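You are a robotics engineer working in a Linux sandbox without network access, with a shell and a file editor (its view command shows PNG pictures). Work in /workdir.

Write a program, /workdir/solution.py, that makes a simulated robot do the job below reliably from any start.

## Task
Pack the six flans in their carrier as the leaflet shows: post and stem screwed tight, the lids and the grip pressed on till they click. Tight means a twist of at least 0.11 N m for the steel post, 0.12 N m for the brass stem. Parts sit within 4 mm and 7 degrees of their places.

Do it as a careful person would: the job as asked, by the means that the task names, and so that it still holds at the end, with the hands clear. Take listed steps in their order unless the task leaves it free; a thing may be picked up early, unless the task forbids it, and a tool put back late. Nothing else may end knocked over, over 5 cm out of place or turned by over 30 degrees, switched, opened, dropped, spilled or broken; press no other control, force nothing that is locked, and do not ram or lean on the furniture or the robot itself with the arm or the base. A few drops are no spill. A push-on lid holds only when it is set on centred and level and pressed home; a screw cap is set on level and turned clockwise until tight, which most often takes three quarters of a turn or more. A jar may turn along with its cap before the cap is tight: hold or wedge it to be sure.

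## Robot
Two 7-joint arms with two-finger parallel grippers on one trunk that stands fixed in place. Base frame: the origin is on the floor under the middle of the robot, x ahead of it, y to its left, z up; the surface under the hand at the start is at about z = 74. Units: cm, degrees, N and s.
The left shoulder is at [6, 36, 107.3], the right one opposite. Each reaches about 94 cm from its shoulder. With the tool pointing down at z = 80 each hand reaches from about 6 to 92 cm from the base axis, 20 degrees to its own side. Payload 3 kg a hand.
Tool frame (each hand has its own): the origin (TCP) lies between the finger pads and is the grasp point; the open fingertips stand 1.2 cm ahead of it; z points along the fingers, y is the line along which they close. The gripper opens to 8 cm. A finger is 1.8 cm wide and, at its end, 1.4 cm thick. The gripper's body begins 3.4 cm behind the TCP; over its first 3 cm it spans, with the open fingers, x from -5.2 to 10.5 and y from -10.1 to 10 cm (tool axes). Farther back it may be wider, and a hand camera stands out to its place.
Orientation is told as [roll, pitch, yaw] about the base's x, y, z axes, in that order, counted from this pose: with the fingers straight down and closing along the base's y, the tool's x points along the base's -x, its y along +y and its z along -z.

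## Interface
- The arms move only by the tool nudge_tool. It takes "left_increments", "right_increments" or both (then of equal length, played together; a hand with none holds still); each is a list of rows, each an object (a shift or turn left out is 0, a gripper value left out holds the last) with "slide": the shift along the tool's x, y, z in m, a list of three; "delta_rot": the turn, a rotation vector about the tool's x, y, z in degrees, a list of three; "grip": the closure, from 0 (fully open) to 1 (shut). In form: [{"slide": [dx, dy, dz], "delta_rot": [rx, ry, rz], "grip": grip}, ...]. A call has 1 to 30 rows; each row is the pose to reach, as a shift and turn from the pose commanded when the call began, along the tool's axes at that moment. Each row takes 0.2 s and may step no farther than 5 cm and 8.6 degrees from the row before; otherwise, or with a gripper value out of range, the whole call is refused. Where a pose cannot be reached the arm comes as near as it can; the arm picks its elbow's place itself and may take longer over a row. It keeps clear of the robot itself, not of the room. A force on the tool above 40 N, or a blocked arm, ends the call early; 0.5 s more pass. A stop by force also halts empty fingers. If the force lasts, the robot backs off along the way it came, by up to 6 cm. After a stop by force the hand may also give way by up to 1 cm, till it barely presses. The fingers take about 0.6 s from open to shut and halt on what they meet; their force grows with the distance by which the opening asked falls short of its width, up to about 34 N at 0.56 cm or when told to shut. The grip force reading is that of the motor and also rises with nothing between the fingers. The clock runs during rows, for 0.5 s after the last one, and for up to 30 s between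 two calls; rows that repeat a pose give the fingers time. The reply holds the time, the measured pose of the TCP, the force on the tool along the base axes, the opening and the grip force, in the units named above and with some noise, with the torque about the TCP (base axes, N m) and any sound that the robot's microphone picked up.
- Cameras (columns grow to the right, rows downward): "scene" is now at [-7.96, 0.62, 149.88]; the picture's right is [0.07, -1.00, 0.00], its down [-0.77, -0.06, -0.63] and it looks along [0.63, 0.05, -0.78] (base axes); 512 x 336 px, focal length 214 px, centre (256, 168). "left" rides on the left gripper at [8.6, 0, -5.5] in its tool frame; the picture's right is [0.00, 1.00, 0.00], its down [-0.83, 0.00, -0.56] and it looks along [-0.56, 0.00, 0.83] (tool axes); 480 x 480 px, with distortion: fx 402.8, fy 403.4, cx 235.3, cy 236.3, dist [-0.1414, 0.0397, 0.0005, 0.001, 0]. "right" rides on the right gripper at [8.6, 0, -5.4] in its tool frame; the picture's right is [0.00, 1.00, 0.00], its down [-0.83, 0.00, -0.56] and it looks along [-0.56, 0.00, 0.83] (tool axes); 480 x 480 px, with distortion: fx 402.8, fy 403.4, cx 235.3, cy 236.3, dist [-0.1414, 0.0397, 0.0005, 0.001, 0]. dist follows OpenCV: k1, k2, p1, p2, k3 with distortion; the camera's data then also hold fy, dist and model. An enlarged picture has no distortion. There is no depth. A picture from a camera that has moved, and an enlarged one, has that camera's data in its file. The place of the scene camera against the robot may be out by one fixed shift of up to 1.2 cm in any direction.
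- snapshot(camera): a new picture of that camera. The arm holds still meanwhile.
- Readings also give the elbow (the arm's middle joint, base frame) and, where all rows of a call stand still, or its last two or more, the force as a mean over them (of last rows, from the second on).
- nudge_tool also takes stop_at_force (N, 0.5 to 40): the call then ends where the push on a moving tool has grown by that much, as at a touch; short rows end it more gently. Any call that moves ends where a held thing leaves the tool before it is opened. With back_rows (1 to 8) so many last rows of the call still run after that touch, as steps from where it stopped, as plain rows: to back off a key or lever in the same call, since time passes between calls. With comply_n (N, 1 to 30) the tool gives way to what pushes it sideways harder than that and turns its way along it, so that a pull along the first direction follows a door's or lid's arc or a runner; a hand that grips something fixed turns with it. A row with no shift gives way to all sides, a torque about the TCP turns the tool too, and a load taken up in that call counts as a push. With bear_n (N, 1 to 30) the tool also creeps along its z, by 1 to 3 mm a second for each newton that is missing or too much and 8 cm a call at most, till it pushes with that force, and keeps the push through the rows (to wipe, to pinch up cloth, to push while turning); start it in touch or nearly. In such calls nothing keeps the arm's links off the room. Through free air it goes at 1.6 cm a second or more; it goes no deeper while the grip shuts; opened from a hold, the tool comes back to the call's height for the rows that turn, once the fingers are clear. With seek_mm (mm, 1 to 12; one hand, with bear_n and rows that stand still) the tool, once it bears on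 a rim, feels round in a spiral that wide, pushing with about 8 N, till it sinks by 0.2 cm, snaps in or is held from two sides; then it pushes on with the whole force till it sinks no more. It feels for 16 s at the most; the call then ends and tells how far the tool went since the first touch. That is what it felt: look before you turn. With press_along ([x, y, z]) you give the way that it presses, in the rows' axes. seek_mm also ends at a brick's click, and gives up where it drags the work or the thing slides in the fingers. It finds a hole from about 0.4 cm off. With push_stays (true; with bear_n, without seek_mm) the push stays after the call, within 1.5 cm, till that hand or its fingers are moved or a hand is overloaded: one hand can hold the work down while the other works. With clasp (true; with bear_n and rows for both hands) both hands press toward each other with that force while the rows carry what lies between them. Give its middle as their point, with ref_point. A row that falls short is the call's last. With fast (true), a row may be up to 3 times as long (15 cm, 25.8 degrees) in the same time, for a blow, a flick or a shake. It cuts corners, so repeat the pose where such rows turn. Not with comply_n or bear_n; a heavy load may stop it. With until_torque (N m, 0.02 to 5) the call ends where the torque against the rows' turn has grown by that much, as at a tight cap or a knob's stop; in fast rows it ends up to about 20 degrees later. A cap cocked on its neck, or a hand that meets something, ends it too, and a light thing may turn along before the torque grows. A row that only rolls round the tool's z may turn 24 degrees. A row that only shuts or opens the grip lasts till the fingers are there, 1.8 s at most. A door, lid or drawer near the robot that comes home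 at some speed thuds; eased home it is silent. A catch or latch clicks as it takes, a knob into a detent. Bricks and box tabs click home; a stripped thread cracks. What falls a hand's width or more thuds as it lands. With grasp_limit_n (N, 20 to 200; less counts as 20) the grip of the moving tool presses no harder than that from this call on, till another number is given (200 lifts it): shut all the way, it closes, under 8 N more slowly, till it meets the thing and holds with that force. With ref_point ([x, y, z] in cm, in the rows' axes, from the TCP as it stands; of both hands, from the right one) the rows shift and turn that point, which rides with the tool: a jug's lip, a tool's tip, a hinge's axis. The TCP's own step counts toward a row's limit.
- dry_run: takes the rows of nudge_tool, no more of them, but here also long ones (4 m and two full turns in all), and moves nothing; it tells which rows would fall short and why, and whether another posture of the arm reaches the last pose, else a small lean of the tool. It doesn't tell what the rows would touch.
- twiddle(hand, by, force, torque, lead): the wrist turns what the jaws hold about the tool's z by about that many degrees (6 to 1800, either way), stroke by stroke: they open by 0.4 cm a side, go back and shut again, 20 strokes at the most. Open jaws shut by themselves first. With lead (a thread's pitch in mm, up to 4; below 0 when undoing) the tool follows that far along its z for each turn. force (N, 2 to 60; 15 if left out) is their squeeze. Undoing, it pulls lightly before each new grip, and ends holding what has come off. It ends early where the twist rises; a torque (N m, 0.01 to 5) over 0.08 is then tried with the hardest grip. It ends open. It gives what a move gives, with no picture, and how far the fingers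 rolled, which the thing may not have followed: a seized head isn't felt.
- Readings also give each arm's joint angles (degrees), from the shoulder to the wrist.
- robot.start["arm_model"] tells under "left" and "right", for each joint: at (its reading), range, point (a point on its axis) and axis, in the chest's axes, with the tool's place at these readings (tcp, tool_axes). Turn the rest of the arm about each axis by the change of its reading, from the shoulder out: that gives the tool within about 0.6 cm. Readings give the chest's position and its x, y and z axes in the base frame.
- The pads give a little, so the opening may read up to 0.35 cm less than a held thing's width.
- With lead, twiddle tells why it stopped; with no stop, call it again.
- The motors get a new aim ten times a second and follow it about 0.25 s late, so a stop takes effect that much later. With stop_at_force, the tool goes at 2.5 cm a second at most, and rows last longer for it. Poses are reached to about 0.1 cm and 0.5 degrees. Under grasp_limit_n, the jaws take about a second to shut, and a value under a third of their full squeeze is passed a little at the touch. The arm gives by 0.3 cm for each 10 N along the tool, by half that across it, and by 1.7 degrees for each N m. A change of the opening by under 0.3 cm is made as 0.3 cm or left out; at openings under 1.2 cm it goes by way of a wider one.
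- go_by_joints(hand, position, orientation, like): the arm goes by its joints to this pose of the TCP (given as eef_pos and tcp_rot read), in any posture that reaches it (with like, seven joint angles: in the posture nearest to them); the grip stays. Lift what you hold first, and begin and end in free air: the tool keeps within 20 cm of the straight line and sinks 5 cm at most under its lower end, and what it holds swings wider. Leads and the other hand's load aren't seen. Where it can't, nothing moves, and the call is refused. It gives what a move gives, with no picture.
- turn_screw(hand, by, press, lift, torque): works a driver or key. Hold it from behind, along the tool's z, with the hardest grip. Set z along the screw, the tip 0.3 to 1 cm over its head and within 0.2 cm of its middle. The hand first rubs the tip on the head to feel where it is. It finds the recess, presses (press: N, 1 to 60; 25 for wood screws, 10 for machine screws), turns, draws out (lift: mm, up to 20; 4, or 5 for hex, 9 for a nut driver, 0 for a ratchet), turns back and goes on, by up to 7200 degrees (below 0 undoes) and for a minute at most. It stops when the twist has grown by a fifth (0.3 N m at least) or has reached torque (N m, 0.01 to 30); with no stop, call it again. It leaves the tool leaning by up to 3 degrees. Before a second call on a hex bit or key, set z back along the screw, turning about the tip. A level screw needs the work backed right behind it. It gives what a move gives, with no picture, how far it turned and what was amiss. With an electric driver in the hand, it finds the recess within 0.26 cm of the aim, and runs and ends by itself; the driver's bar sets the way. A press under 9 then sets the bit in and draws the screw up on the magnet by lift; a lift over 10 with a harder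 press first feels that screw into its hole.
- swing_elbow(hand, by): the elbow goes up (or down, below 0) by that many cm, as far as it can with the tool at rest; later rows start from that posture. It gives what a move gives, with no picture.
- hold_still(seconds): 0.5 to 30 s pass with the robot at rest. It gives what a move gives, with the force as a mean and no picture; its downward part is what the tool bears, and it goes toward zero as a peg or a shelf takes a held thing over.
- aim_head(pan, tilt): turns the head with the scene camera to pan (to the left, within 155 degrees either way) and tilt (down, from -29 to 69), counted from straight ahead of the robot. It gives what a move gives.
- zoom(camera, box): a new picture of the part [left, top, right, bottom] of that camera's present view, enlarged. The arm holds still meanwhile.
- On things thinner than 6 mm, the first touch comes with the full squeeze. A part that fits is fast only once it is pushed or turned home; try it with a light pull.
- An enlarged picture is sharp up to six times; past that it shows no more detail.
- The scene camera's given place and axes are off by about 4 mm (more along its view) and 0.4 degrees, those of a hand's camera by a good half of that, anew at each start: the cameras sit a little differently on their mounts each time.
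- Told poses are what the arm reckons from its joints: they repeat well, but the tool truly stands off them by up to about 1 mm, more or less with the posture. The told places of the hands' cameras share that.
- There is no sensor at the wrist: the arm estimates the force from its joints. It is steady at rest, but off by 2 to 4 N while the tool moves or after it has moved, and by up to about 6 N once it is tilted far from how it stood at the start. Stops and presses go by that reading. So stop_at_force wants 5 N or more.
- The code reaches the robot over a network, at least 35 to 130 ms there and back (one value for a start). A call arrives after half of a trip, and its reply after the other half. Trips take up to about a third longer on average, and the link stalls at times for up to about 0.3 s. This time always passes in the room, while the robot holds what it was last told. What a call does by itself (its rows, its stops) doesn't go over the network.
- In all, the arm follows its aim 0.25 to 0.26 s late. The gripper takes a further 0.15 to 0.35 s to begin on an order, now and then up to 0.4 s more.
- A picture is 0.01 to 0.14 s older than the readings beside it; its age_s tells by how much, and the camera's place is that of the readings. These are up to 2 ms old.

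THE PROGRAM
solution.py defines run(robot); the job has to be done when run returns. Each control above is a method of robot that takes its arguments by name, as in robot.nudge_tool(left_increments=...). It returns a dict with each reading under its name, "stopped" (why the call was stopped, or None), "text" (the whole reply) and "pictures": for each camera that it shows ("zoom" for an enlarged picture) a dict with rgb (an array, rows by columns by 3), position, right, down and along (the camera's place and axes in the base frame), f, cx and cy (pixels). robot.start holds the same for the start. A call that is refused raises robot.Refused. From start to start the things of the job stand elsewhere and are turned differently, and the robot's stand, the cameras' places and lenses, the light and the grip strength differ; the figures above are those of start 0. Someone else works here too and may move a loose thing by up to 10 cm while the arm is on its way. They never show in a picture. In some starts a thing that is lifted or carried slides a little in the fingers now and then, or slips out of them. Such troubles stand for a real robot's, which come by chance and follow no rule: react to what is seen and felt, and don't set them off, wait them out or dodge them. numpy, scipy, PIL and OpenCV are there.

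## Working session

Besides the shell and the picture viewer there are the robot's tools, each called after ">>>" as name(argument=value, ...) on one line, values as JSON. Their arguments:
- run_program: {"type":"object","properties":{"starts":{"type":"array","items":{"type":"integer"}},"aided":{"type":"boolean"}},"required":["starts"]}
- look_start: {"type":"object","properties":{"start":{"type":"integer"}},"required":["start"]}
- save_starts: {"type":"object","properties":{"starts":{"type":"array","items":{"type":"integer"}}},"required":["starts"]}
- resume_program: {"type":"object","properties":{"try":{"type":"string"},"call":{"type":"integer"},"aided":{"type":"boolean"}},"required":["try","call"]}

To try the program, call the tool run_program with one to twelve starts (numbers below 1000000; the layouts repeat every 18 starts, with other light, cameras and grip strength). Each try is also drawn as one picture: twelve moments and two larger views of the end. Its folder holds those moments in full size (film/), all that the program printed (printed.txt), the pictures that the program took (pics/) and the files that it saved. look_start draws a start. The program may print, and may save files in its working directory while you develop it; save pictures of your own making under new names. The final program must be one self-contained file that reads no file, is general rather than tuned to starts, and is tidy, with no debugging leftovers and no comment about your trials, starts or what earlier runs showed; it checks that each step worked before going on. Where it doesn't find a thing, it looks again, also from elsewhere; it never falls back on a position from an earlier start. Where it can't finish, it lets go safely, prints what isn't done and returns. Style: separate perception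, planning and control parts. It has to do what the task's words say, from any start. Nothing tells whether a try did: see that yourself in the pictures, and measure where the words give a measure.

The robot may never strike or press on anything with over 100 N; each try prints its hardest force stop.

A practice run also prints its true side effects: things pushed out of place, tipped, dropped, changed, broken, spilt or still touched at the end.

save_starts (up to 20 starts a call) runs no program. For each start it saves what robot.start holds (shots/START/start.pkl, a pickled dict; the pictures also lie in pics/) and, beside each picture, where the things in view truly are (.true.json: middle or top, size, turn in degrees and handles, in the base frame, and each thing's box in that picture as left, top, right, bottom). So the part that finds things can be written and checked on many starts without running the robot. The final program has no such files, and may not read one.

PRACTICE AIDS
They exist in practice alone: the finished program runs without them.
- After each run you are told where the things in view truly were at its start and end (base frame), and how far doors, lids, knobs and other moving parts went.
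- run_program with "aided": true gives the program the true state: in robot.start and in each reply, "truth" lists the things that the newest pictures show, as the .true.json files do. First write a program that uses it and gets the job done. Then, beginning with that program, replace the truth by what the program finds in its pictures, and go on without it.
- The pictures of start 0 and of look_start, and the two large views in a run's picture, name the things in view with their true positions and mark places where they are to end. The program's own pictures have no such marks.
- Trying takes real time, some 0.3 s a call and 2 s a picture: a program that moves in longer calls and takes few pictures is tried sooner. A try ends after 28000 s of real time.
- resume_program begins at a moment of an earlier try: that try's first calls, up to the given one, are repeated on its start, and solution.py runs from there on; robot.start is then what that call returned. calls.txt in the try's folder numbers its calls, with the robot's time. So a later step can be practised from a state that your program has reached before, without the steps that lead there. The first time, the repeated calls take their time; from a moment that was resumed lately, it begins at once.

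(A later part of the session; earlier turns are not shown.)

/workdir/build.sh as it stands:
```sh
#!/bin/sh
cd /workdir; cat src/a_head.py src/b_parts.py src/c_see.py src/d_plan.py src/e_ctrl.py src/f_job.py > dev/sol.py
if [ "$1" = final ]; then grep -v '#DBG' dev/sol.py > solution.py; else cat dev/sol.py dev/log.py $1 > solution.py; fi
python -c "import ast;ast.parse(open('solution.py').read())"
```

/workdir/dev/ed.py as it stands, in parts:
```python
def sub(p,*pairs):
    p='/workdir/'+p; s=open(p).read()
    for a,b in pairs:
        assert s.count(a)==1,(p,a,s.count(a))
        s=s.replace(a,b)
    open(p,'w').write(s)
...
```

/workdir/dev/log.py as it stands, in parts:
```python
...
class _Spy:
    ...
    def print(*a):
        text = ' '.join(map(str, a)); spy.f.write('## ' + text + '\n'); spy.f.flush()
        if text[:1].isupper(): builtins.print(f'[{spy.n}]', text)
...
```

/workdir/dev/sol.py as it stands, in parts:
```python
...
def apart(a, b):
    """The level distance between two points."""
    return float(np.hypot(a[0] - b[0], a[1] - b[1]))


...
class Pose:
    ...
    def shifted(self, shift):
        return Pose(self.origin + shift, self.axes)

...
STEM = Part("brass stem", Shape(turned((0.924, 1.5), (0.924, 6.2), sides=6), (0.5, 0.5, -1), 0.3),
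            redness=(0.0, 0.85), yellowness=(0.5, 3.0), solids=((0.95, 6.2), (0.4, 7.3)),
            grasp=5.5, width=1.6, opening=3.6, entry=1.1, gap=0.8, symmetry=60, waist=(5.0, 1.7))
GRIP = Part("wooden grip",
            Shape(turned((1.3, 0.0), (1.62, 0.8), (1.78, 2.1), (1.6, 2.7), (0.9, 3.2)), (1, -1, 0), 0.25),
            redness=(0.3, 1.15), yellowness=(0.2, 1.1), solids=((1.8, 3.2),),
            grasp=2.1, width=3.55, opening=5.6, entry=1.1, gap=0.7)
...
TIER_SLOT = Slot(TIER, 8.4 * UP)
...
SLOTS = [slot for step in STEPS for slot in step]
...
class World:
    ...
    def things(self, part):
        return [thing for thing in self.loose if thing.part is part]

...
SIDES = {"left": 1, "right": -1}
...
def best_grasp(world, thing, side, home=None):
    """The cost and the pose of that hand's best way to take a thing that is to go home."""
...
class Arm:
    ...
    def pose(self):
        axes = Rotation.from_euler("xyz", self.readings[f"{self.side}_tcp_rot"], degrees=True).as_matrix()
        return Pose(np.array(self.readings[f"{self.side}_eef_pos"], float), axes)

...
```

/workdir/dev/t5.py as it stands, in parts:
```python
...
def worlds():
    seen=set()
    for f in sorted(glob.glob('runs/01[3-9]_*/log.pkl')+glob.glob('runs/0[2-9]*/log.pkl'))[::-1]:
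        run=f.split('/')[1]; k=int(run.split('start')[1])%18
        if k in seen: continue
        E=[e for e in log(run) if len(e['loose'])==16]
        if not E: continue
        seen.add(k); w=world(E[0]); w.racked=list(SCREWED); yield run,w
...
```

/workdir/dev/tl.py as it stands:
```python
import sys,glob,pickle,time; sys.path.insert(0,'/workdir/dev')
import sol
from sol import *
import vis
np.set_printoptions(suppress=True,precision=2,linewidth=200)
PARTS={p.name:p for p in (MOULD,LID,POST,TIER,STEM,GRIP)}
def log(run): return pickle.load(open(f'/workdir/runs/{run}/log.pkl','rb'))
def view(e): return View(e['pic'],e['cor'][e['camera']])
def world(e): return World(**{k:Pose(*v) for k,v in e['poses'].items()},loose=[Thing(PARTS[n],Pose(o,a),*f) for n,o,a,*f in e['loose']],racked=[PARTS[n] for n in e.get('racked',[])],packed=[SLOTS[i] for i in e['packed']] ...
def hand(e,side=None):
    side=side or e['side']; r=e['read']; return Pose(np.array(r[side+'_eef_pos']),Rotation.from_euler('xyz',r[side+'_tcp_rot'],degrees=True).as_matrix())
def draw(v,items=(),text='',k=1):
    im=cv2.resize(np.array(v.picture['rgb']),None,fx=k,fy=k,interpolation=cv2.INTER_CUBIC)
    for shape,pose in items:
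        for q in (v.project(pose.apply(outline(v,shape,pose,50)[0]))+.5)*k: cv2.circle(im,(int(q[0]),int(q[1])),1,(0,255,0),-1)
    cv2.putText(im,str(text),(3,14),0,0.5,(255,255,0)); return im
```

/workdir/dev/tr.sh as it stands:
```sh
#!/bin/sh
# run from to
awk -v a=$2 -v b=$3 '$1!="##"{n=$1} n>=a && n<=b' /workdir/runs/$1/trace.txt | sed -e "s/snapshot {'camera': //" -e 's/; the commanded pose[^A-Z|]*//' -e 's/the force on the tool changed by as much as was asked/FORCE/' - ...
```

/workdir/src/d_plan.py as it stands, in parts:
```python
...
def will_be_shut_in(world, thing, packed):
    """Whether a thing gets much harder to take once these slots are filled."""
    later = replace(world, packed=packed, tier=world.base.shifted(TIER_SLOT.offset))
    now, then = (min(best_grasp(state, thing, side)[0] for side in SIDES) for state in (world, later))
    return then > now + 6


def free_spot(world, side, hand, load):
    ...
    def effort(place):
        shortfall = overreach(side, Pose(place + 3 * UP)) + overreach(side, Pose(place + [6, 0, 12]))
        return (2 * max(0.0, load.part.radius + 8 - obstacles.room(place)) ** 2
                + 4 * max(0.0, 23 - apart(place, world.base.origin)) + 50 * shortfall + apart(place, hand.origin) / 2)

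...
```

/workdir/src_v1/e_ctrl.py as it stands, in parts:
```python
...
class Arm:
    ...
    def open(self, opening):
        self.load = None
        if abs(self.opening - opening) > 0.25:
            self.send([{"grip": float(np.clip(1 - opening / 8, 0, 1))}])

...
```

```bash
cd /workdir && python - <<'E'
__name__='x'; exec(open('dev/t5.py').read())
for run,w in worlds():
    g=w.things(GRIP)[0]; w.loose=[t for t in w.loose if t.part in (GRIP,STEM)]; w.packed=SLOTS[:7]
    later = replace(w, packed=SLOTS[:-1], tier=w.base.shifted(TIER_SLOT.offset))
    out=[]
    for R in (5.0,-20):
        sol.WRIST_RADIUS=R
        out.append([[(round(c) if c<1e9 else 'x', p and round(p.pitch)) for c,p in [best_grasp(st,g,s) for s in SIDES]] for st in (w,later)])
    print(run[4:],w.base.origin[:2].round(0),(g.pose.origin-w.base.origin)[:2].round(0),out[0],out[1][1])
E
```

```text
start28 [44.  9.] [ 24. -26.] [[(8, -8), (1, 0)], [(8, -8), (1, 0)]] [(8, -8), (1, 0)]
start26 [70.  6.] [-29. -13.] [[(2, 0), (1, 0)], [(2, 0), (1, 0)]] [(2, 0), (1, 0)]
start23 [70.  6.] [ 17. -22.] [[('x', None), (17, -19)], [('x', None), (17, -19)]] [('x', None), (17, -19)]
start21 [55. -5.] [20. -7.] [[(12, -19), (3, 0)], [(182, -19), (3, 0)]] [(13, 19), (3, 0)]
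start40 [63. -5.] [15.  5.] [[(6, -4), (6, -8)], [(2366, -26), (2922, -8)]] [(48, 4), (73, 8)]
start38 [59. -1.] [ -5. -14.] [[(6, 0), (3, -4)], [(16, -26), (8, -13)]] [(16, -26), (8, -13)]
start37 [60. -6.] [-20.   3.] [[(1, 0), (1, 0)], [(1, 0), (1, 0)]] [(1, 0), (1, 0)]
start36 [52.  4.] [14. -1.] [[(4, -4), (4, -4)], [(11, -19), (12, -19)]] [(11, -19), (12, -19)]
start35 [ 49. -10.] [18. -1.] [[(3, 0), (1, 0)], [(6, -4), (3, -4)]] [(3, 0), (1, 0)]
start34 [65. -5.] [14. -4.] [[(1074, 26), (3, -4)], [(59008, -26), (30, -4)]] [(18772, 26), (27, -4)]
start33 [61. 11.] [14.  8.] [[(2, 0), ('x', None)], [(44, 13), ('x', None)]] [(16, 8), ('x', None)]
start30 [59.  5.] [23. 30.] [[(1, 0), ('x', None)], [(1, 0), ('x', None)]] [(1, 0), ('x', None)]
start29 [65. -6.] [15. -8.] [[('x', None), (1, 0)], [('x', None), (27, -4)]] [('x', None), (6, 4)]
start27 [67. 11.] [15. -7.] [[(9, -13), ('x', None)], [(5917, -13), ('x', None)]] [(45, 13), ('x', None)]
start25 [60.  1.] [  6. -17.] [[(6, -4), (1, 0)], [(129, -4), (1, 0)]] [(9, 4), (1, 0)]
start24 [ 59. -11.] [18. -1.] [[(34, -26), (6, 0)], [(53066, -26), (453, 0)]] [(1664, 26), (85, 19)]
```

```bash
cd /workdir && python - <<'E'
exec(open('dev/ed.py').read())
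sub('src/d_plan.py',("then > now + 6","then > now + 10"),("load.part.radius + 8 -","load.part.radius + 7 -"))
E
./build.sh dev/inject.py
```

```text
(no output)
```

>>> run_program(starts=[21,23,28,24,27,34], aided=true)

```text
start 21: the program ran to its end; ended at 1662 s after 700 calls; force stops 0; side effects: none; picture: runs/018_start21/film.png
truly, at the start (base frame, cm): flan carrier base middle [54.6, -5.1, 75.4], turned -94.0 degrees; upper flan tier middle [69.7, 16.5, 75.2], turned -90.0 degrees; filled flan mould middle [69.9, -4.1, 76.3], turned 39.0 degrees; filled flan mould middle [40.5, -25.9, 76.3], turned -144.0 degrees; filled flan mould middle [68.4, -20.6, 76.3], turned -164.0 degrees; filled flan mould middle [78.1, -47.4, 76.3], turned 72.0 degrees; filled flan mould middle [89.0, -33.4, 76.3], turned -25.0 degrees; filled flan mould middle [57.0, -29.7, 76.3], turned -120.0 degrees; steel post middle [77.0, -20.3, 79.6], turned -91.0 degrees; brass stem middle [76.9, -26.7, 78.1], turned -91.0 degrees; wooden grip middle [74.3, -12.0, 75.6], turned 173.0 degrees; white flan lid middle [41.5, 13.2, 75.1], turned -51.0 degrees; white flan lid middle [48.0, 23.3, 75.1], turned -161.0 degrees; white flan lid middle [63.4, 32.8, 75.1], turned -149.0 degrees; white flan lid middle [41.6, 36.9, 75.1], turned -124.0 degrees; white flan lid middle [78.8, 37.4, 75.1], turned -148.0 degrees
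truly, at the end (base frame, cm): flan carrier base middle [54.5, -5.1, 75.4], turned -95.0 degrees; upper flan tier middle [54.5, -5.1, 83.6], turned -92.0 degrees; filled flan mould middle [51.4, -9.8, 77.5], turned -148.0 degrees; filled flan mould middle [52.0, -0.1, 77.5], turned 152.0 degrees; filled flan mould middle [60.1, -5.4, 85.1], turned -177.0 degrees; filled flan mould middle [51.8, -0.2, 85.1], turned 64.0 degrees; filled flan mould middle [51.5, -9.8, 85.1], turned -124.0 degrees; steel post middle [54.5, -5.1, 80.8], turned -64.0 degrees; brass stem middle [54.5, -5.1, 88.5], turned -141.0 degrees; wooden grip middle [54.5, -5.1, 92.6], turned 171.0 degrees; white flan lid middle [51.8, -0.2, 88.0], turned -52.0 degrees; white flan lid middle [51.5, -9.8, 88.0], turned -142.0 degrees; white flan lid middle [60.1, -5.4, 88.0], turned -154.0 degrees; white flan lid middle [52.0, -0.1, 80.4], turned -136.0 degrees; white flan lid middle [51.4, -9.8, 80.4], turned 107.0 degrees
[46] DROP 0 flan mould [63. -5. 82.] r 9 -> ([66.6, -3.7, 76.3], 0)
[46] Setback: dropped.
[57] Fallen flan mould [66.6 -3.7 76.4] 3 0.84 unrest -0.1
[149] DROP 4 lid [ 39.  34. 101.] r 42 -> ([46.1, 23.6, 76.3], 23)
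[149] Setback: dropped.
[160] Fallen lid [46.1 23.6 76.3] 24 0.97 unrest -0.1
[327] Righting 4 left [ 45.7  23.7  77.3 -24.9 -15. ] 9
[348] Fallen lid [45.  26.1 75.7] 11 0.93 unrest -0.1
[348] Fallen lid [48.3 23.  75.1] 2 0.64 unrest -0.1
[348] Righting 3 left [ 44.8  26.2  76.8 -40.5 -10. ] 1
[367] Fallen lid [38.9 32.  75.2] 2 0.92 unrest -0.1
[449] Seek upper tier 0.01
[482] DROP 9 flan mould [60. -6. 91.] r 5 -> ([51.7, -10.2, 84.8], 4)
[482] Setback: dropped.
[493] Fallen flan mould [ 65.2 -15.6  76.8] 82 0.85 unrest 0.0
[500] Righting 16 right [ 66.1 -16.4  76.9 -40.1  35. ] 35
[518] Fallen flan mould [ 63.5 -28.7  76.3] 5 0.82 unrest -0.2
[604] DROP 13 lid [41. -9. 92.] r 14 -> ([40.2, -6.7, 75.1], 0)
[604] Setback: dropped.
[616] Fallen lid [40.2 -6.7 75.2] 2 0.91 unrest -0.1
[644] Skew 4.4
[684] Unwind
[697] The six flans are packed.
packed 16 cpu 238

start 23: the program ran to its end; ended at 1290 s after 605 calls; force stops 0; side effects: none; picture: runs/018_start23/film.png
truly, at the start (base frame, cm): flan carrier base middle [69.7, 6.2, 75.4], turned -92.0 degrees; upper flan tier middle [74.0, 26.5, 75.2], turned -90.0 degrees; filled flan mould middle [60.1, -9.5, 76.3], turned 2.0 degrees; filled flan mould middle [72.2, -24.8, 76.3], turned 90.0 degrees; filled flan mould middle [59.6, -19.8, 76.3], turned 174.0 degrees; filled flan mould middle [48.0, -14.8, 76.3], turned -99.0 degrees; filled flan mould middle [46.7, -33.5, 76.3], turned 117.0 degrees; filled flan mould middle [67.9, -37.3, 76.3], turned 144.0 degrees; steel post middle [78.6, -7.5, 79.6], turned -85.0 degrees; brass stem middle [79.2, -13.9, 78.1], turned -85.0 degrees; wooden grip middle [86.8, -16.2, 75.6], turned 170.0 degrees; white flan lid middle [51.2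, 21.1, 75.1], turned -167.0 degrees; white flan lid middle [52.4, 40.4, 75.1], turned -1.0 degrees; white flan lid middle [41.1, 30.7, 75.1], turned 154.0 degrees; white flan lid middle [50.9, 51.2, 75.1], turned 176.0 degrees; white flan lid middle [61.0, 42.6, 75.1], turned -7.0 degrees
truly, at the end (base frame, cm): flan carrier base middle [69.7, 5.4, 75.4], turned -97.0 degrees; upper flan tier middle [69.6, 5.4, 83.6], turned -95.0 degrees; filled flan mould middle [66.4, 0.9, 77.5], turned -5.0 degrees; filled flan mould middle [66.3, 0.7, 85.1], turned 166.0 degrees; filled flan mould middle [67.4, 10.6, 77.5], turned -76.0 degrees; filled flan mould middle [67.3, 10.7, 85.1], turned -171.0 degrees; filled flan mould middle [75.2, 4.8, 85.1], turned 116.0 degrees; steel post middle [69.7, 5.4, 80.8], turned 17.0 degrees; brass stem middle [69.7, 5.4, 88.5], turned -81.0 degrees; wooden grip middle [69.7, 5.4, 92.6], turned -168.0 degrees; white flan lid middle [75.2, 4.8, 88.0], turned -170.0 degrees; white flan lid middle [66.3, 0.7, 88.0], turned 140.0 degrees; white flan lid middle [67.3, 10.7, 88.0], turned 150.0 degrees; white flan lid middle [66.4, 0.9, 80.4], turned 77.0 degrees
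[162] DROP 6 steel post [73.  1. 89.] r 7 -> ([76.5, -5.8, 77.0], 71)
[162] Setback: dropped.
[175] Fallen steel post [76.4 -5.8 77.2] 72 0.79 unrest 0.0
[181] Righting 24 right [ 76.5  -6.3  78.2 107.2  -5. ] 67
[201] Fallen steel post [ 54.1 -11.2  79.2] 0 0.79 unrest 0.0
[254] DROP 8 flan mould [61. -3. 92.] r 13 -> ([60.2, -3.2, 76.3], 0)
[254] Setback: dropped.
[264] Fallen flan mould [60.1 -3.2 76.2] 3 0.78 unrest -0.2
[299] Setback: the flan mould slipped out of the fingers.
[310] Fallen flan mould [ 69.8 -36.5  76.3] 5 0.79 unrest -0.1
[327] Setback: the flan mould slipped out of the fingers.
[338] Fallen flan mould [ 73.3 -33.9  76.3] 7 0.81 unrest -0.2
[393] Setback: the lid slipped out of the fingers.
[404] Fallen lid [63.7 20.  75.1] 2 0.88 unrest -0.1
[443] DROP 12 lid [67.  1. 91.] r 5 -> ([66.9, 1.4, 80.4], 0)
[443] Setback: dropped.
[454] Fallen lid [66.7  1.3 88.1] 1 0.98 unrest 0.0
[460] Righting 4 left [ 66.7   1.3  89.2 -48.5  -0. ] 1
[468] Unwind
[486] Fallen lid [ 51.  -10.   75.2] 2 0.93 unrest 0.0
[544] Seek brass stem 0.63
[564] DROP 15 wooden grip [ 75. -24.  96.] r 30 -> ([84.8, -32.1, 75.6], 0)
[564] Setback: dropped.
[575] Fallen wooden grip [ 84.7 -32.1  75.8] 4 0.99 unrest 0.1
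[602] The six flans are packed.
packed 16 cpu 104

start 28: the program ran to its end; ended at 967 s after 439 calls; force stops 0; side effects: none; picture: runs/018_start28/film.png
truly, at the start (base frame, cm): flan carrier base middle [44.1, 9.0, 75.4], turned -33.0 degrees; upper flan tier middle [69.5, 22.9, 75.2], turned -87.0 degrees; filled flan mould middle [63.6, -25.4, 76.3], turned 63.0 degrees; filled flan mould middle [58.5, -35.5, 76.3], turned 13.0 degrees; filled flan mould middle [62.9, -45.2, 76.3], turned 48.0 degrees; filled flan mould middle [47.4, -35.2, 76.3], turned 109.0 degrees; filled flan mould middle [65.6, -8.8, 76.3], turned -39.0 degrees; filled flan mould middle [39.9, -13.3, 76.3], turned -25.0 degrees; steel post middle [76.1, -13.1, 79.6], turned -84.0 degrees; brass stem middle [76.7, -19.5, 78.1], turned -84.0 degrees; wooden grip middle [67.6, -16.2, 75.6], turned -177.0 degrees; white flan lid middle [52.0, 47.5, 75.1], turned -13.0 degrees; white flan lid middle [53.7, 30.6, 75.1], turned -69.0 degrees; white flan lid middle [37.3, 29.7, 75.1], turned 16.0 degrees; white flan lid middle [63.2, 46.4, 75.1], turned 110.0 degrees; white flan lid middle [86.4, 31.6, 75.1], turned 68.0 degrees
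truly, at the end (base frame, cm): flan carrier base middle [44.1, 9.0, 75.4], turned -33.0 degrees; upper flan tier middle [44.1, 9.1, 83.6], turned -34.0 degrees; filled flan mould middle [47.2, 13.7, 85.1], turned 20.0 degrees; filled flan mould middle [46.5, 4.0, 85.1], turned 65.0 degrees; filled flan mould middle [38.4, 9.4, 85.1], turned 75.0 degrees; filled flan mould middle [38.5, 9.4, 77.5], turned 43.0 degrees; steel post middle [44.1, 9.0, 80.8], turned -124.0 degrees; brass stem middle [44.1, 9.0, 88.5], turned -82.0 degrees; wooden grip middle [44.1, 9.0, 92.6], turned 179.0 degrees; white flan lid middle [38.4, 9.4, 88.0], turned -9.0 degrees; white flan lid middle [47.2, 13.7, 88.0], turned -72.0 degrees; white flan lid middle [38.5, 9.4, 80.4], turned 13.0 degrees; white flan lid middle [46.5, 4.0, 88.0], turned 110.0 degrees
[46] DROP 0 flan mould [52. -6. 82.] r 17 -> ([53.8, -8.2, 76.3], 0)
[46] Setback: dropped.
[57] Fallen flan mould [53.7 -8.3 76.3] 8 0.85 unrest -0.3
[155] Seek lid 0.18
[307] DROP 12 lid [45. 38. 94.] r 29 -> ([46.7, 39.9, 75.1], 0)
[307] Setback: dropped.
[318] Fallen lid [46.8 39.8 75.2] 2 0.97 unrest -0.0
[356] DROP 13 lid [58.  6. 92.] r 14 -> ([57.1, 8.4, 75.1], 0)
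[356] Setback: dropped.
[367] Fallen lid [57.1  8.4 75.1] 0 0.82 unrest -0.0
[436] The six flans are packed.
packed 16 cpu 49

start 24: the program ran to its end; ended at 1040 s after 505 calls; force stops 0; side effects: none; picture: runs/018_start24/film.png
truly, at the start (base frame, cm): flan carrier base middle [60.0, -10.0, 75.4], turned -90.0 degrees; upper flan tier middle [69.4, 12.2, 75.2], turned -91.0 degrees; filled flan mould middle [40.9, -20.2, 76.3], turned 13.0 degrees; filled flan mould middle [54.2, -37.7, 76.3], turned 20.0 degrees; filled flan mould middle [40.3, -41.5, 76.3], turned -93.0 degrees; filled flan mould middle [44.9, -10.7, 76.3], turned 74.0 degrees; filled flan mould middle [62.5, -27.5, 76.3], turned -152.0 degrees; filled flan mould middle [73.4, -53.4, 76.3], turned -91.0 degrees; steel post middle [76.0, -21.8, 79.6], turned -95.0 degrees; brass stem middle [75.4, -28.2, 78.1], turned -95.0 degrees; wooden grip middle [77.3, -10.9, 75.6], turned -13.0 degrees; white flan lid middle [45.3, 6.1, 75.1], turned -151.0 degrees; white flan lid middle [39.8, 31.0, 75.1], turned -134.0 degrees; white flan lid middle [51.7, 22.4, 75.1], turned 74.0 degrees; white flan lid middle [54.6, 38.8, 75.1], turned -120.0 degrees; white flan lid middle [85.7, 31.2, 75.1], turned 176.0 degrees
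truly, at the end (base frame, cm): flan carrier base middle [60.0, -10.0, 75.4], turned -90.0 degrees; upper flan tier middle [60.0, -9.9, 83.6], turned -91.0 degrees; filled flan mould middle [57.1, -5.0, 77.5], turned 62.0 degrees; filled flan mould middle [57.2, -5.0, 85.1], turned 81.0 degrees; filled flan mould middle [57.1, -14.7, 85.1], turned -97.0 degrees; filled flan mould middle [57.1, -14.8, 77.5], turned 74.0 degrees; filled flan mould middle [65.6, -10.1, 85.1], turned -94.0 degrees; steel post middle [60.0, -10.0, 80.8], turned -60.0 degrees; brass stem middle [60.0, -10.0, 88.5], turned -139.0 degrees; wooden grip middle [60.0, -10.0, 92.6], turned -12.0 degrees; white flan lid middle [57.1, -5.0, 80.4], turned -149.0 degrees; white flan lid middle [57.2, -5.0, 88.0], turned -133.0 degrees; white flan lid middle [57.1, -14.7, 88.0], turned 74.0 degrees; white flan lid middle [65.6, -10.1, 88.0], turned -119.0 degrees; white flan lid middle [57.1, -14.8, 80.4], turned 67.0 degrees
[67] DROP 1 flan mould [ 63. -24.  85.] r 14 -> ([57.5, -27.0, 76.3], 0)
[67] Setback: dropped.
[77] Fallen flan mould [ 57.4 -27.1  76.2] 4 0.78 unrest -0.3
[134] DROP 3 lid [ 57. -15.  84.] r 6 -> ([45.3, 6.1, 75.1], 0)
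[134] Setback: dropped.
[145] Fallen lid [ 57.  -15.4  80.7] 7 0.97 unrest 0.0
[152] Righting 2 right [ 57.  -15.5  81.8  77.2  -0. ] 7
[171] Fallen lid [ 44.9 -29.   75.2] 1 0.9 unrest 0.0
[206] Seek lid 0.12
[392] DROP 13 lid [52. 22. 88.] r 33 -> ([54.0, 20.4, 75.1], 0)
[392] Setback: dropped.
[403] Fallen lid [54.  20.4 75.2] 2 0.88 unrest -0.0
[463] DROP 15 wooden grip [ 64. -28.  96.] r 18 -> ([64.5, -28.4, 75.6], 0)
[463] Setback: dropped.
[474] Fallen wooden grip [ 64.5 -28.4  75.8] 2 0.98 unrest 0.1
[496] Seek wooden grip 0.21
[502] The six flans are packed.
packed 16 cpu 64

start 27: the program ran to its end; ended at 1166 s after 561 calls; force stops 0; side effects: none; picture: runs/018_start27/film.png
truly, at the start (base frame, cm): flan carrier base middle [66.5, 10.6, 75.4], turned -5.0 degrees; upper flan tier middle [74.4, 31.9, 75.2], turned -88.0 degrees; filled flan mould middle [37.9, 5.7, 76.3], turned -48.0 degrees; filled flan mould middle [57.5, -4.6, 76.3], turned 149.0 degrees; filled flan mould middle [60.2, -21.7, 76.3], turned 57.0 degrees; filled flan mould middle [50.3, -19.9, 76.3], turned -45.0 degrees; filled flan mould middle [48.1, 20.1, 76.3], turned 15.0 degrees; filled flan mould middle [89.2, -30.4, 76.3], turned 99.0 degrees; steel post middle [78.3, -4.6, 79.6], turned -106.0 degrees; brass stem middle [76.6, -10.7, 78.1], turned -106.0 degrees; wooden grip middle [81.8, 3.8, 75.6], turned 69.0 degrees; white flan lid middle [57.3, 26.3, 75.1], turned -110.0 degrees; white flan lid middle [45.8, 30.6, 75.1], turned -132.0 degrees; white flan lid middle [44.7, 48.7, 75.1], turned -135.0 degrees; white flan lid middle [64.2, 52.5, 75.1], turned 26.0 degrees; white flan lid middle [79.9, 49.1, 75.1], turned -64.0 degrees
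truly, at the end (base frame, cm): flan carrier base middle [66.6, 10.6, 75.4], turned -5.0 degrees; upper flan tier middle [66.5, 10.7, 83.6], turned -123.0 degrees; filled flan mould middle [61.5, 8.1, 85.1], turned -83.0 degrees; filled flan mould middle [61.5, 8.3, 77.5], turned 100.0 degrees; filled flan mould middle [71.2, 7.6, 85.1], turned 24.0 degrees; filled flan mould middle [66.8, 16.3, 85.1], turned 144.0 degrees; steel post middle [66.6, 10.6, 80.8], turned -95.0 degrees; brass stem middle [66.6, 10.6, 88.5], turned 104.0 degrees; wooden grip middle [66.6, 10.6, 92.6], turned 2.0 degrees; white flan lid middle [61.5, 8.3, 80.4], turned -137.0 degrees; white flan lid middle [61.5, 8.1, 88.0], turned -130.0 degrees; white flan lid middle [66.8, 16.3, 88.0], turned 21.0 degrees; white flan lid middle [71.2, 7.6, 88.0], turned -69.0 degrees
[54] Setback: the flan mould isn't where it was.
[64] Fallen flan mould [54.4 -9.  76. ] 3 0.79 unrest -0.4
[83] DROP 0 flan mould [59.  1. 82.] r 12 -> ([57.2, -3.3, 76.3], 0)
[83] Setback: dropped.
[95] Fallen flan mould [57.2 -3.2 76.3] 5 0.72 unrest -0.1
[165] DROP 3 lid [57. 26. 84.] r 18 -> ([57.2, 26.3, 75.1], 0)
[165] Setback: dropped.
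[176] Fallen lid [57.2 26.4 75.2] 2 0.88 unrest -0.0
[276] Setback: the upper tier slipped out of the fingers.
[287] Fallen upper tier [74.3 31.9 75.3] 0 0.91 unrest 0.1
[341] Slide 1.58
[341] Setback: the flan mould slid in the fingers.
[463] DROP 14 brass stem [74. -9. 95.] r 21 -> ([77.1, -15.1, 75.9], 116)
[463] Setback: dropped.
[474] Fallen brass stem [ 77.  -15.   75.9] 117 0.81 unrest -0.1
[481] Righting 132 right [ 76.5 -16.1  75.9  64.7  -0. ] 0
[500] Fallen brass stem [ 67.4 -22.7  75. ] 92 0.85 unrest 0.0
[500] Righting 31 right [ 66.6 -24.2  75.8  59.  -20. ] 68
[519] Fallen brass stem [ 62.9 -29.2  77.5] 2 0.84 unrest -0.2
[554] Seek wooden grip 0.02
[558] The six flans are packed.
packed 16 cpu 86

start 34: the program ran to its end; ended at 1191 s after 575 calls; force stops 0; side effects: none; picture: runs/018_start34/film.png
truly, at the start (base frame, cm): flan carrier base middle [65.0, -5.0, 75.4], turned -90.0 degrees; upper flan tier middle [73.9, 14.9, 75.2], turned -93.0 degrees; filled flan mould middle [47.9, -7.2, 76.3], turned -81.0 degrees; filled flan mould middle [53.9, -19.7, 76.3], turned 118.0 degrees; filled flan mould middle [89.2, -38.1, 76.3], turned 7.0 degrees; filled flan mould middle [81.4, -37.5, 76.3], turned -4.0 degrees; filled flan mould middle [64.7, -28.0, 76.3], turned 44.0 degrees; filled flan mould middle [77.6, -49.8, 76.3], turned -58.0 degrees; steel post middle [81.8, -17.1, 79.6], turned -89.0 degrees; brass stem middle [81.9, -23.5, 78.1], turned -89.0 degrees; wooden grip middle [78.3, -9.1, 75.6], turned 107.0 degrees; white flan lid middle [49.7, 3.3, 75.1], turned 177.0 degrees; white flan lid middle [50.1, 35.8, 75.1], turned 13.0 degrees; white flan lid middle [52.6, 18.3, 75.1], turned -48.0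 degrees; white flan lid middle [67.6, 33.0, 75.1], turned 13.0 degrees; white flan lid middle [88.9, 29.5, 75.1], turned 72.0 degrees
truly, at the end (base frame, cm): flan carrier base middle [64.9, -5.0, 75.4], turned -90.0 degrees; upper flan tier middle [64.9, -4.9, 83.6], turned -91.0 degrees; filled flan mould middle [62.0, -0.2, 77.5], turned -70.0 degrees; filled flan mould middle [62.0, -9.9, 77.5], turned 117.0 degrees; filled flan mould middle [62.1, 0.1, 85.1], turned 96.0 degrees; filled flan mould middle [70.5, -5.1, 77.5], turned 6.0 degrees; filled flan mould middle [62.0, -9.7, 85.1], turned 41.0 degrees; filled flan mould middle [70.5, -5.1, 85.1], turned -57.0 degrees; steel post middle [64.9, -5.0, 80.8], turned -121.0 degrees; brass stem middle [64.9, -5.0, 88.5], turned -80.0 degrees; wooden grip middle [64.9, -5.0, 92.6], turned 108.0 degrees; white flan lid middle [62.0, -0.2, 80.4], turned 178.0 degrees; white flan lid middle [70.5, -5.1, 88.0], turned 7.0 degrees; white flan lid middle [62.1, 0.1, 88.0], turned -49.0 degrees; white flan lid middle [70.5, -5.1, 80.4], turned 12.0 degrees; white flan lid middle [62.0, -9.7, 88.0], turned 59.0 degrees
[68] DROP 1 flan mould [51. -5. 82.] r 14 -> ([47.7, -7.2, 76.3], 0)
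[68] Setback: dropped.
[78] Fallen flan mould [47.8 -7.3 76.3] 4 0.8 unrest -0.1
[114] DROP 2 flan mould [ 79. -35.  85.] r 33 -> ([83.7, -35.7, 76.3], 0)
[114] Setback: dropped.
[125] Fallen flan mould [ 83.5 -35.7  76.2] 7 0.89 unrest -0.3
[181] DROP 4 lid [ 60. -13.  84.] r 9 -> ([62.2, -0.1, 80.4], 0)
[181] Setback: dropped.
[192] Fallen lid [ 58.6 -15.5  75.3] 2 0.82 unrest 0.1
[259] DROP 6 steel post [65. -5. 85.] r 0 -> ([65.0, -5.0, 81.3], 0)
[259] Setback: dropped.
[286] Again steel post 0.59
[289] Setback: the fingers met something on their way to the steel post.
[309] Again steel post 0.52
[349] DROP 7 upper tier [66. -2. 91.] r 4 -> ([71.6, 7.9, 75.9], 5)
[349] Setback: dropped.
[361] Fallen upper tier [71.6  7.9 76.3] 6 0.81 unrest 0.2
[371] Righting 1 left [  71.7    8.1   77.7 -115.1   -0. ] 6
[389] Fallen upper tier [69.1 29.  75.3] 0 0.99 unrest 0.0
[499] Seek lid -0.0
[566] Seek wooden grip 0.13
[572] The six flans are packed.
packed 16 cpu 79
```

```bash
cd /workdir && dev/tr.sh 018_start34 280 291 200; echo; dev/tr.sh 018_start23 462 476 180; echo; dev/tr.sh 018_start21 681 688 180; python - <<'E'
exec(open('dev/tl.py').read())
for run in ('018_start23','018_start21'):
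  last=None
  for e in log(run):
    b=[(t['centre'],t['yaw']) for t in e['truth'] if 'base' in t['name'] or ('tier' in t['name'] and t['centre'][2]>83 and t['centre'][2]<84)]
    if b and (last is None or len(b)!=len(last) or any(abs(x[1]-y[1])>=2 or apart(x[0],y[0])>0.2 for x,y in zip(b,last))): print(run,e['n'],b); last=b
E
```

```text
280 t468.7 n R 5 p[65.23,-4.95,88.29] r[0.1,0.0,0.0] F[1.2,1.6,2.4] w7.97
281 t470.2 n R 1g p[65.23,-4.97,88.26] r[0.1,0.0,0.0] F[1.4,1.6,2.2] w0.0
282 t471.9 n {saf5.0} R 10 p[65.22,-5.06,87.69] r[0.1,0.1,0.0] F[0.9,1.6,3.8] w0.0 | stopped in row 5: FORCE
283 t473.0 n {saf5.0} R 7 p[65.24,-5.04,87.69] r[-0.2,0.0,0.0] F[0.4,1.8,2.2] w0.0 | stopped in row 3: FORCE
## steel post proud 0.59
284 t473.8 n R 1 p[65.22,-4.96,89.08] r[-0.2,0.0,-0.1] F[-1.6,2.0,0.1] w0.0
285 t475.3 n R 5 p[65.22,-4.99,91.01] r[0.3,0.0,0.0] F[-1.7,1.3,1.4] w0.0
286 t475.3 'right'}
## Again steel post 0.59
287 t476.9 n R 1g p[65.12,-5.0,90.97] r[0.3,0.0,0.0] F[-2.1,1.0,1.7] w3.6
288 t479.9 n R 12 p[65.24,-4.96,88.38] r[-0.3,0.3,59.6] F[-1.4,1.9,0.8] w3.6
289 t483.0 n {saf6.0} R 12 p[65.23,-5.11,83.04] r[0.5,0.1,60.0] F[-3.6,2.4,1.2] w3.6 | stopped in row 12: FORCE
## Setback: the fingers met something on their way to the steel post.
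290 t484.1 n R 1g p[65.23,-5.11,83.04] r[0.5,0.1,60.0] F[-3.8,2.5,0.9] w4.8
291 t485.5 n R 4 p[65.2,-5.13,90.05] r[0.0,-0.1,60.0] F[0.7,1.3,0.9] w4.8

462 t918.1 n L 19 p[66.49,1.2,96.16] r[-0.1,0.3,-48.6] F[-1.0,0.2,0.5] w3.98
463 t918.9 n L 1 p[66.72,1.23,96.05] r[0.2,-0.1,-48.6] F[-0.6,0.6,0.2] w3.98
464 t919.6 n L 1 p[66.6,1.27,96.26] r[-0.1,0.2,-48.6] F[-0.6,1.8,0.9] w3.98
465 t923.3 n {saf6.0} L 15 p[66.7,1.28,89.16] r[-0.1,-0.4,-48.6] F[-0.2,1.3,1.4] w3.98
466 t924.5 n {lim200.0} L 1g p[66.7,1.28,89.17] r[-0.1,-0.4,-48.6] F[-0.2,1.1,1.5] w1.5 HELD lid [ 0.04 0.09 -1.07] tilt0
467 t925.7 n L 3 p[66.67,1.26,91.62] r[-0.1,0.3,-48.6] F[0.6,1.7,-0.1] w1.5 HELD lid [-0. 0.05 -1.12] tilt1
468 t927.9 n L 12 p[53.12,-8.59,91.65] r[0.2,0.3,-49.7] F[0.7,0.7,2.8] w1.5 | left hand out of reach,approached as far as the arm can: row 7 (row 7: joint 1 at its end (1 is at the
## Unwind
469 t929.7 n L 10 p[53.36,-8.45,100.85] r[-0.1,0.4,-49.0] F[-0.6,0.4,0.1] w1.5 | left hand out of reach,approached as far as the arm can: row 6 (row 6: joint 1 at its end (1 is at 
470 t934.8 go_by_joints {'position': [62.0,20.0,110.0],'orientation': [0.0,0.0,-60.95],'like': [0,15,0,110,0,55,-45]} L p[62.05,20.02,110.03] r[0.1,0.1,-60.7] F[-0.8,0.4,1.8] w1.47
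471 t939.9 n L 22 p[50.71,-10.09,79.38] r[0.2,0.3,-50.3] F[-1.7,0.5,-0.7] w1.47 HELD lid [ 0.07 0.06 -1.08] tilt1
472 t940.7 n L 1 p[51.05,-9.96,79.13] r[-0.5,1.0,-49.8] F[0.4,-0.9,0.0] w1.47 HELD lid [ 0.08 0.02 -1.03] tilt1
473 t941.7 n L 1 p[50.97,-10.03,79.3] r[0.2,0.4,-50.4] F[0.4,0.1,0.5] w1.47 HELD lid [ 0. 0.04 -1. ] tilt1
474 t946.0 n {saf5.0} L 20 p[50.99,-10.08,76.2] r[-0.1,0.5,-50.0] F[0.8,0.7,1.1] w1.47 | stopped in row 19: FORCEHELD lid [ 0.09 0.07 -1. ] tilt0
475 t947.2 n L 1g p[50.99,-10.08,76.2] r[-0.1,0.6,-50.0] F[1.0,0.7,0.5] w3.47
476 t948.2 n L 2 p[50.96,-10.01,78.86] r[-0.1,0.5,-50.0] F[1.5,0.8,1.2] w3.47

681 t1626.5 n {lim200.0} R 1g p[74.22,-11.99,76.18] r[0.0,0.3,140.1] F[-1.9,-0.8,-0.8] w3.47 HELD grip [-0.06 -0.04 -0.58] tilt0
682 t1627.7 n R 3 p[74.3,-11.87,78.6] r[-0.1,-0.3,140.0] F[-1.2,0.0,-2.6] w3.47 HELD grip [-0.02 0.02 -0.6 ] tilt1
683 t1627.7 'right'}
684 t1630.5 n R 19 p[71.32,-2.48,96.15] r[0.2,0.1,139.2] F[-3.0,-1.7,-1.6] w3.47 | right hand out of reach,approached as far as the arm can: row 9 (row 9: joint 1 at its end (1 is 
## Unwind
685 t1631.2 n R 7 p[71.36,-2.69,97.64] r[0.2,0.1,139.1] F[-2.0,-1.0,-2.2] w3.47 | right hand out of reach,approached as far as the arm can: row 1 (row 1: joint 1 at its end (1 is a
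686 t1636.7 go_by_joints {'position': [62.0,-20.0,110.0],'orientation': [0.0,0.0,60.95],'like': [0,15,0,110,0,55,-45]} R p[61.99,-20.0,110.0] r[0.2,-0.1,61.2] F[-0.6,-1.0,0.2] w3.4
687 t1641.4 n R 20 p[54.66,-5.04,95.12] r[0.0,0.5,137.2] F[-1.2,0.7,-0.3] w3.47 HELD grip [-0.07 0.02 -0.52] tilt0
688 t1641.4 'right'}
## hover 0.81 0.11
018_start23 4 [([69.7, 6.2, 75.4], -92.0)]
018_start23 242 [([69.7, 6.2, 75.4], -92.0), ([69.8, 6.2, 83.6], -91.0)]
018_start23 553 [([69.7, 5.4, 75.4], -97.0), ([69.6, 5.4, 83.6], -95.0)]
018_start21 4 [([54.6, -5.1, 75.4], -94.0)]
018_start21 453 [([54.5, -5.1, 75.4], -94.0), ([54.5, -5.2, 83.6], -94.0)]
018_start21 487 [([54.5, -5.1, 75.4], -94.0), ([54.5, -5.1, 83.7], -90.0)]
018_start21 653 [([54.5, -5.1, 75.4], -94.0), ([54.5, -5.1, 83.6], -92.0)]
```

```bash
cd /workdir && dev/tr.sh 018_start23 538 554 300; for r in runs/018*; do grep -c "at its end" $r/trace.txt; done; python - <<'E'
exec(open('dev/tl.py').read())
for run in ('018_start21','018_start28'):
  print(run,[(e['n'],e['side'][0],int(e['read'][e['side']+'_joint angles'][0]),int(e['read'][e['side']+'_joint angles'][1]),int(e['read'][e['side']+'_elbow'][2])) for e in log(run) if e['stack'][-1]=='look' and 'sight_deck' in e['stack']])
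E
```

```text
538 t1066.0 n R 3 p[79.25,-13.85,82.5] r[0.1,-0.2,34.1] F[2.3,-1.9,-0.9] w1.66 HELD stem [-0.08 -0.02 -1.9 ] tilt0
539 t1066.0 'right'}
540 t1071.4 n R 22 p[69.58,5.93,92.24] r[0.0,0.2,59.7] F[2.6,-1.1,-0.1] w1.63 HELD stem [-0.06 0.05 -1.84] tilt0
541 t1071.4 'right'}
## hover 0.47 0.11
542 t1072.3 n R 1 p[69.67,6.04,92.04] r[0.0,0.1,59.6] F[2.4,-2.1,1.0] w1.63 HELD stem [-0.07 0.04 -1.84] tilt0
543 t1074.1 n {saf5.0} R 10 p[69.73,6.04,91.28] r[0.1,0.1,60.1] F[2.9,-1.2,2.6] w1.63 | stopped in row 6: FORCEHELD stem [-0.05 0. -1.88] tilt0
## brass stem gap 0.97
544 t1082.9 n {'bear_n': 9,'seek_mm': 4} R 6 p[69.49,5.66,90.94] r[-0.1,0.6,60.0] F[5.4,1.5,2.1] w1.63 | the right tool went since the first touch: [-0.25,-0.43,-0.26] | stopped in row 6: it sank and bears again,or is held from two sidesHELD stem [ 0.06 0.01 -1.84] tilt2
## Seek brass stem 0.63
545 t1144.6 twiddle {'by': 1800,'force': 20,'torque': 0.22,'lead': 1.25} R p[69.66,5.52,90.54] r[-0.2,0.7,-70.5] F[2.0,-3.0,1.1] w2.65 | fingers rolled: 1030.0 | strokes: 7 MOVED flan carrier base by>=0.7 to [69.7,5.4,75.4] yaw-97.0 tilt0 MOVED filled flan mould by>=0.9 to [75.3,4.8,85.1] yaw116.0 t
546 t1189.0 twiddle {'by': 1800,'force': 20,'torque': 0.22,'lead': 1.25} R p[69.72,5.37,90.4] r[0.0,-0.6,97.9] F[2.6,-1.6,2.6] w2.67 | fingers rolled: 415.0 | strokes: 5 | stopped: the twist at the wrist rose to the torque asked for
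547 t1190.2 n R 3 p[69.68,5.31,94.5] r[0.0,-0.7,97.8] F[2.4,-3.2,1.7] w2.67
548 t1191.8 n R 5 p[69.69,6.13,94.5] r[0.0,-0.6,97.8] F[1.7,-0.8,2.2] w2.67
549 t1193.2 n R 1g p[69.7,6.13,94.51] r[0.0,-0.6,97.8] F[1.7,-0.7,2.2] w0.0
550 t1195.8 n {saf5.0} R 11 p[69.68,6.11,93.35] r[0.0,-0.6,97.9] F[2.6,-1.7,3.4] w0.0 | stopped in row 10: FORCE
## brass stem proud 0.05
551 t1196.7 n R 1 p[69.57,6.09,95.23] r[0.1,-0.6,97.8] F[1.4,-3.8,1.1] w0.0
552 t1198.5 n R 6 p[69.7,6.0,99.44] r[0.1,-0.2,97.9] F[2.9,-1.4,1.9] w0.0
553 t1198.5 'right'}
554 t1200.0 n R 1g p[69.7,5.99,99.45] r[0.1,-0.2,97.9] F[2.8,-1.4,2.0] w5.63
2
2
0
0
0
0
018_start21 [(13, 'l', -4, 42, 127), (22, 'r', -22, 36, 130), (66, 'r', -108, -22, 134), (82, 'r', -95, -28, 132), (99, 'r', -17, 27, 133), (117, 'r', 0, 20, 134), (137, 'r', -2, 21, 134), (369, 'l', 40, 26, 132), (389, 'l', 40, 25, 132), (408, 'l', 44, 26, 132), (432, 'r', 143, -58, 122), (435, 'l', 41, 26, 132), (453, 'l', 28, 19, 134), (471, 'r', 140, -46, 128), (520, 'r', 140, -61, 122), (537, 'r', 140, -42, 129), (554, 'r', 139, -54, 125), (574, 'l', 29, 19, 134), (593, 'l', 35, 19, 134), (625, 'r', 85, 15, 136), (644, 'r', 148, -24, 134), (653, 'r', 147, -25, 134), (674, 'r', 140, -42, 130), (697, 'r', 21, 9, 137)]
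018_start28 [(13, 'l', -16, 10, 137), (22, 'r', -7, 42, 127), (69, 'r', 22, 22, 133), (85, 'r', 9, 25, 133), (102, 'r', 1, 29, 132), (119, 'r', 13, 24, 133), (140, 'r', 21, 21, 133), (160, 'l', 25, 2, 138), (179, 'l', 47, 1, 138), (202, 'r', 29, 20, 134), (205, 'l', 26, 1, 138), (222, 'l', 26, -7, 139), (242, 'r', 29, 12, 136), (259, 'r', 22, 13, 136), (276, 'r', 30, 12, 136), (296, 'l', 33, -7, 139), (326, 'l', 13, -8, 139), (345, 'l', 20, -8, 139), (375, 'l', 22, -7, 139), (395, 'l', 22, -8, 139), (417, 'r', 20, 13, 136), (436, 'r', 30, 12, 136)]
```

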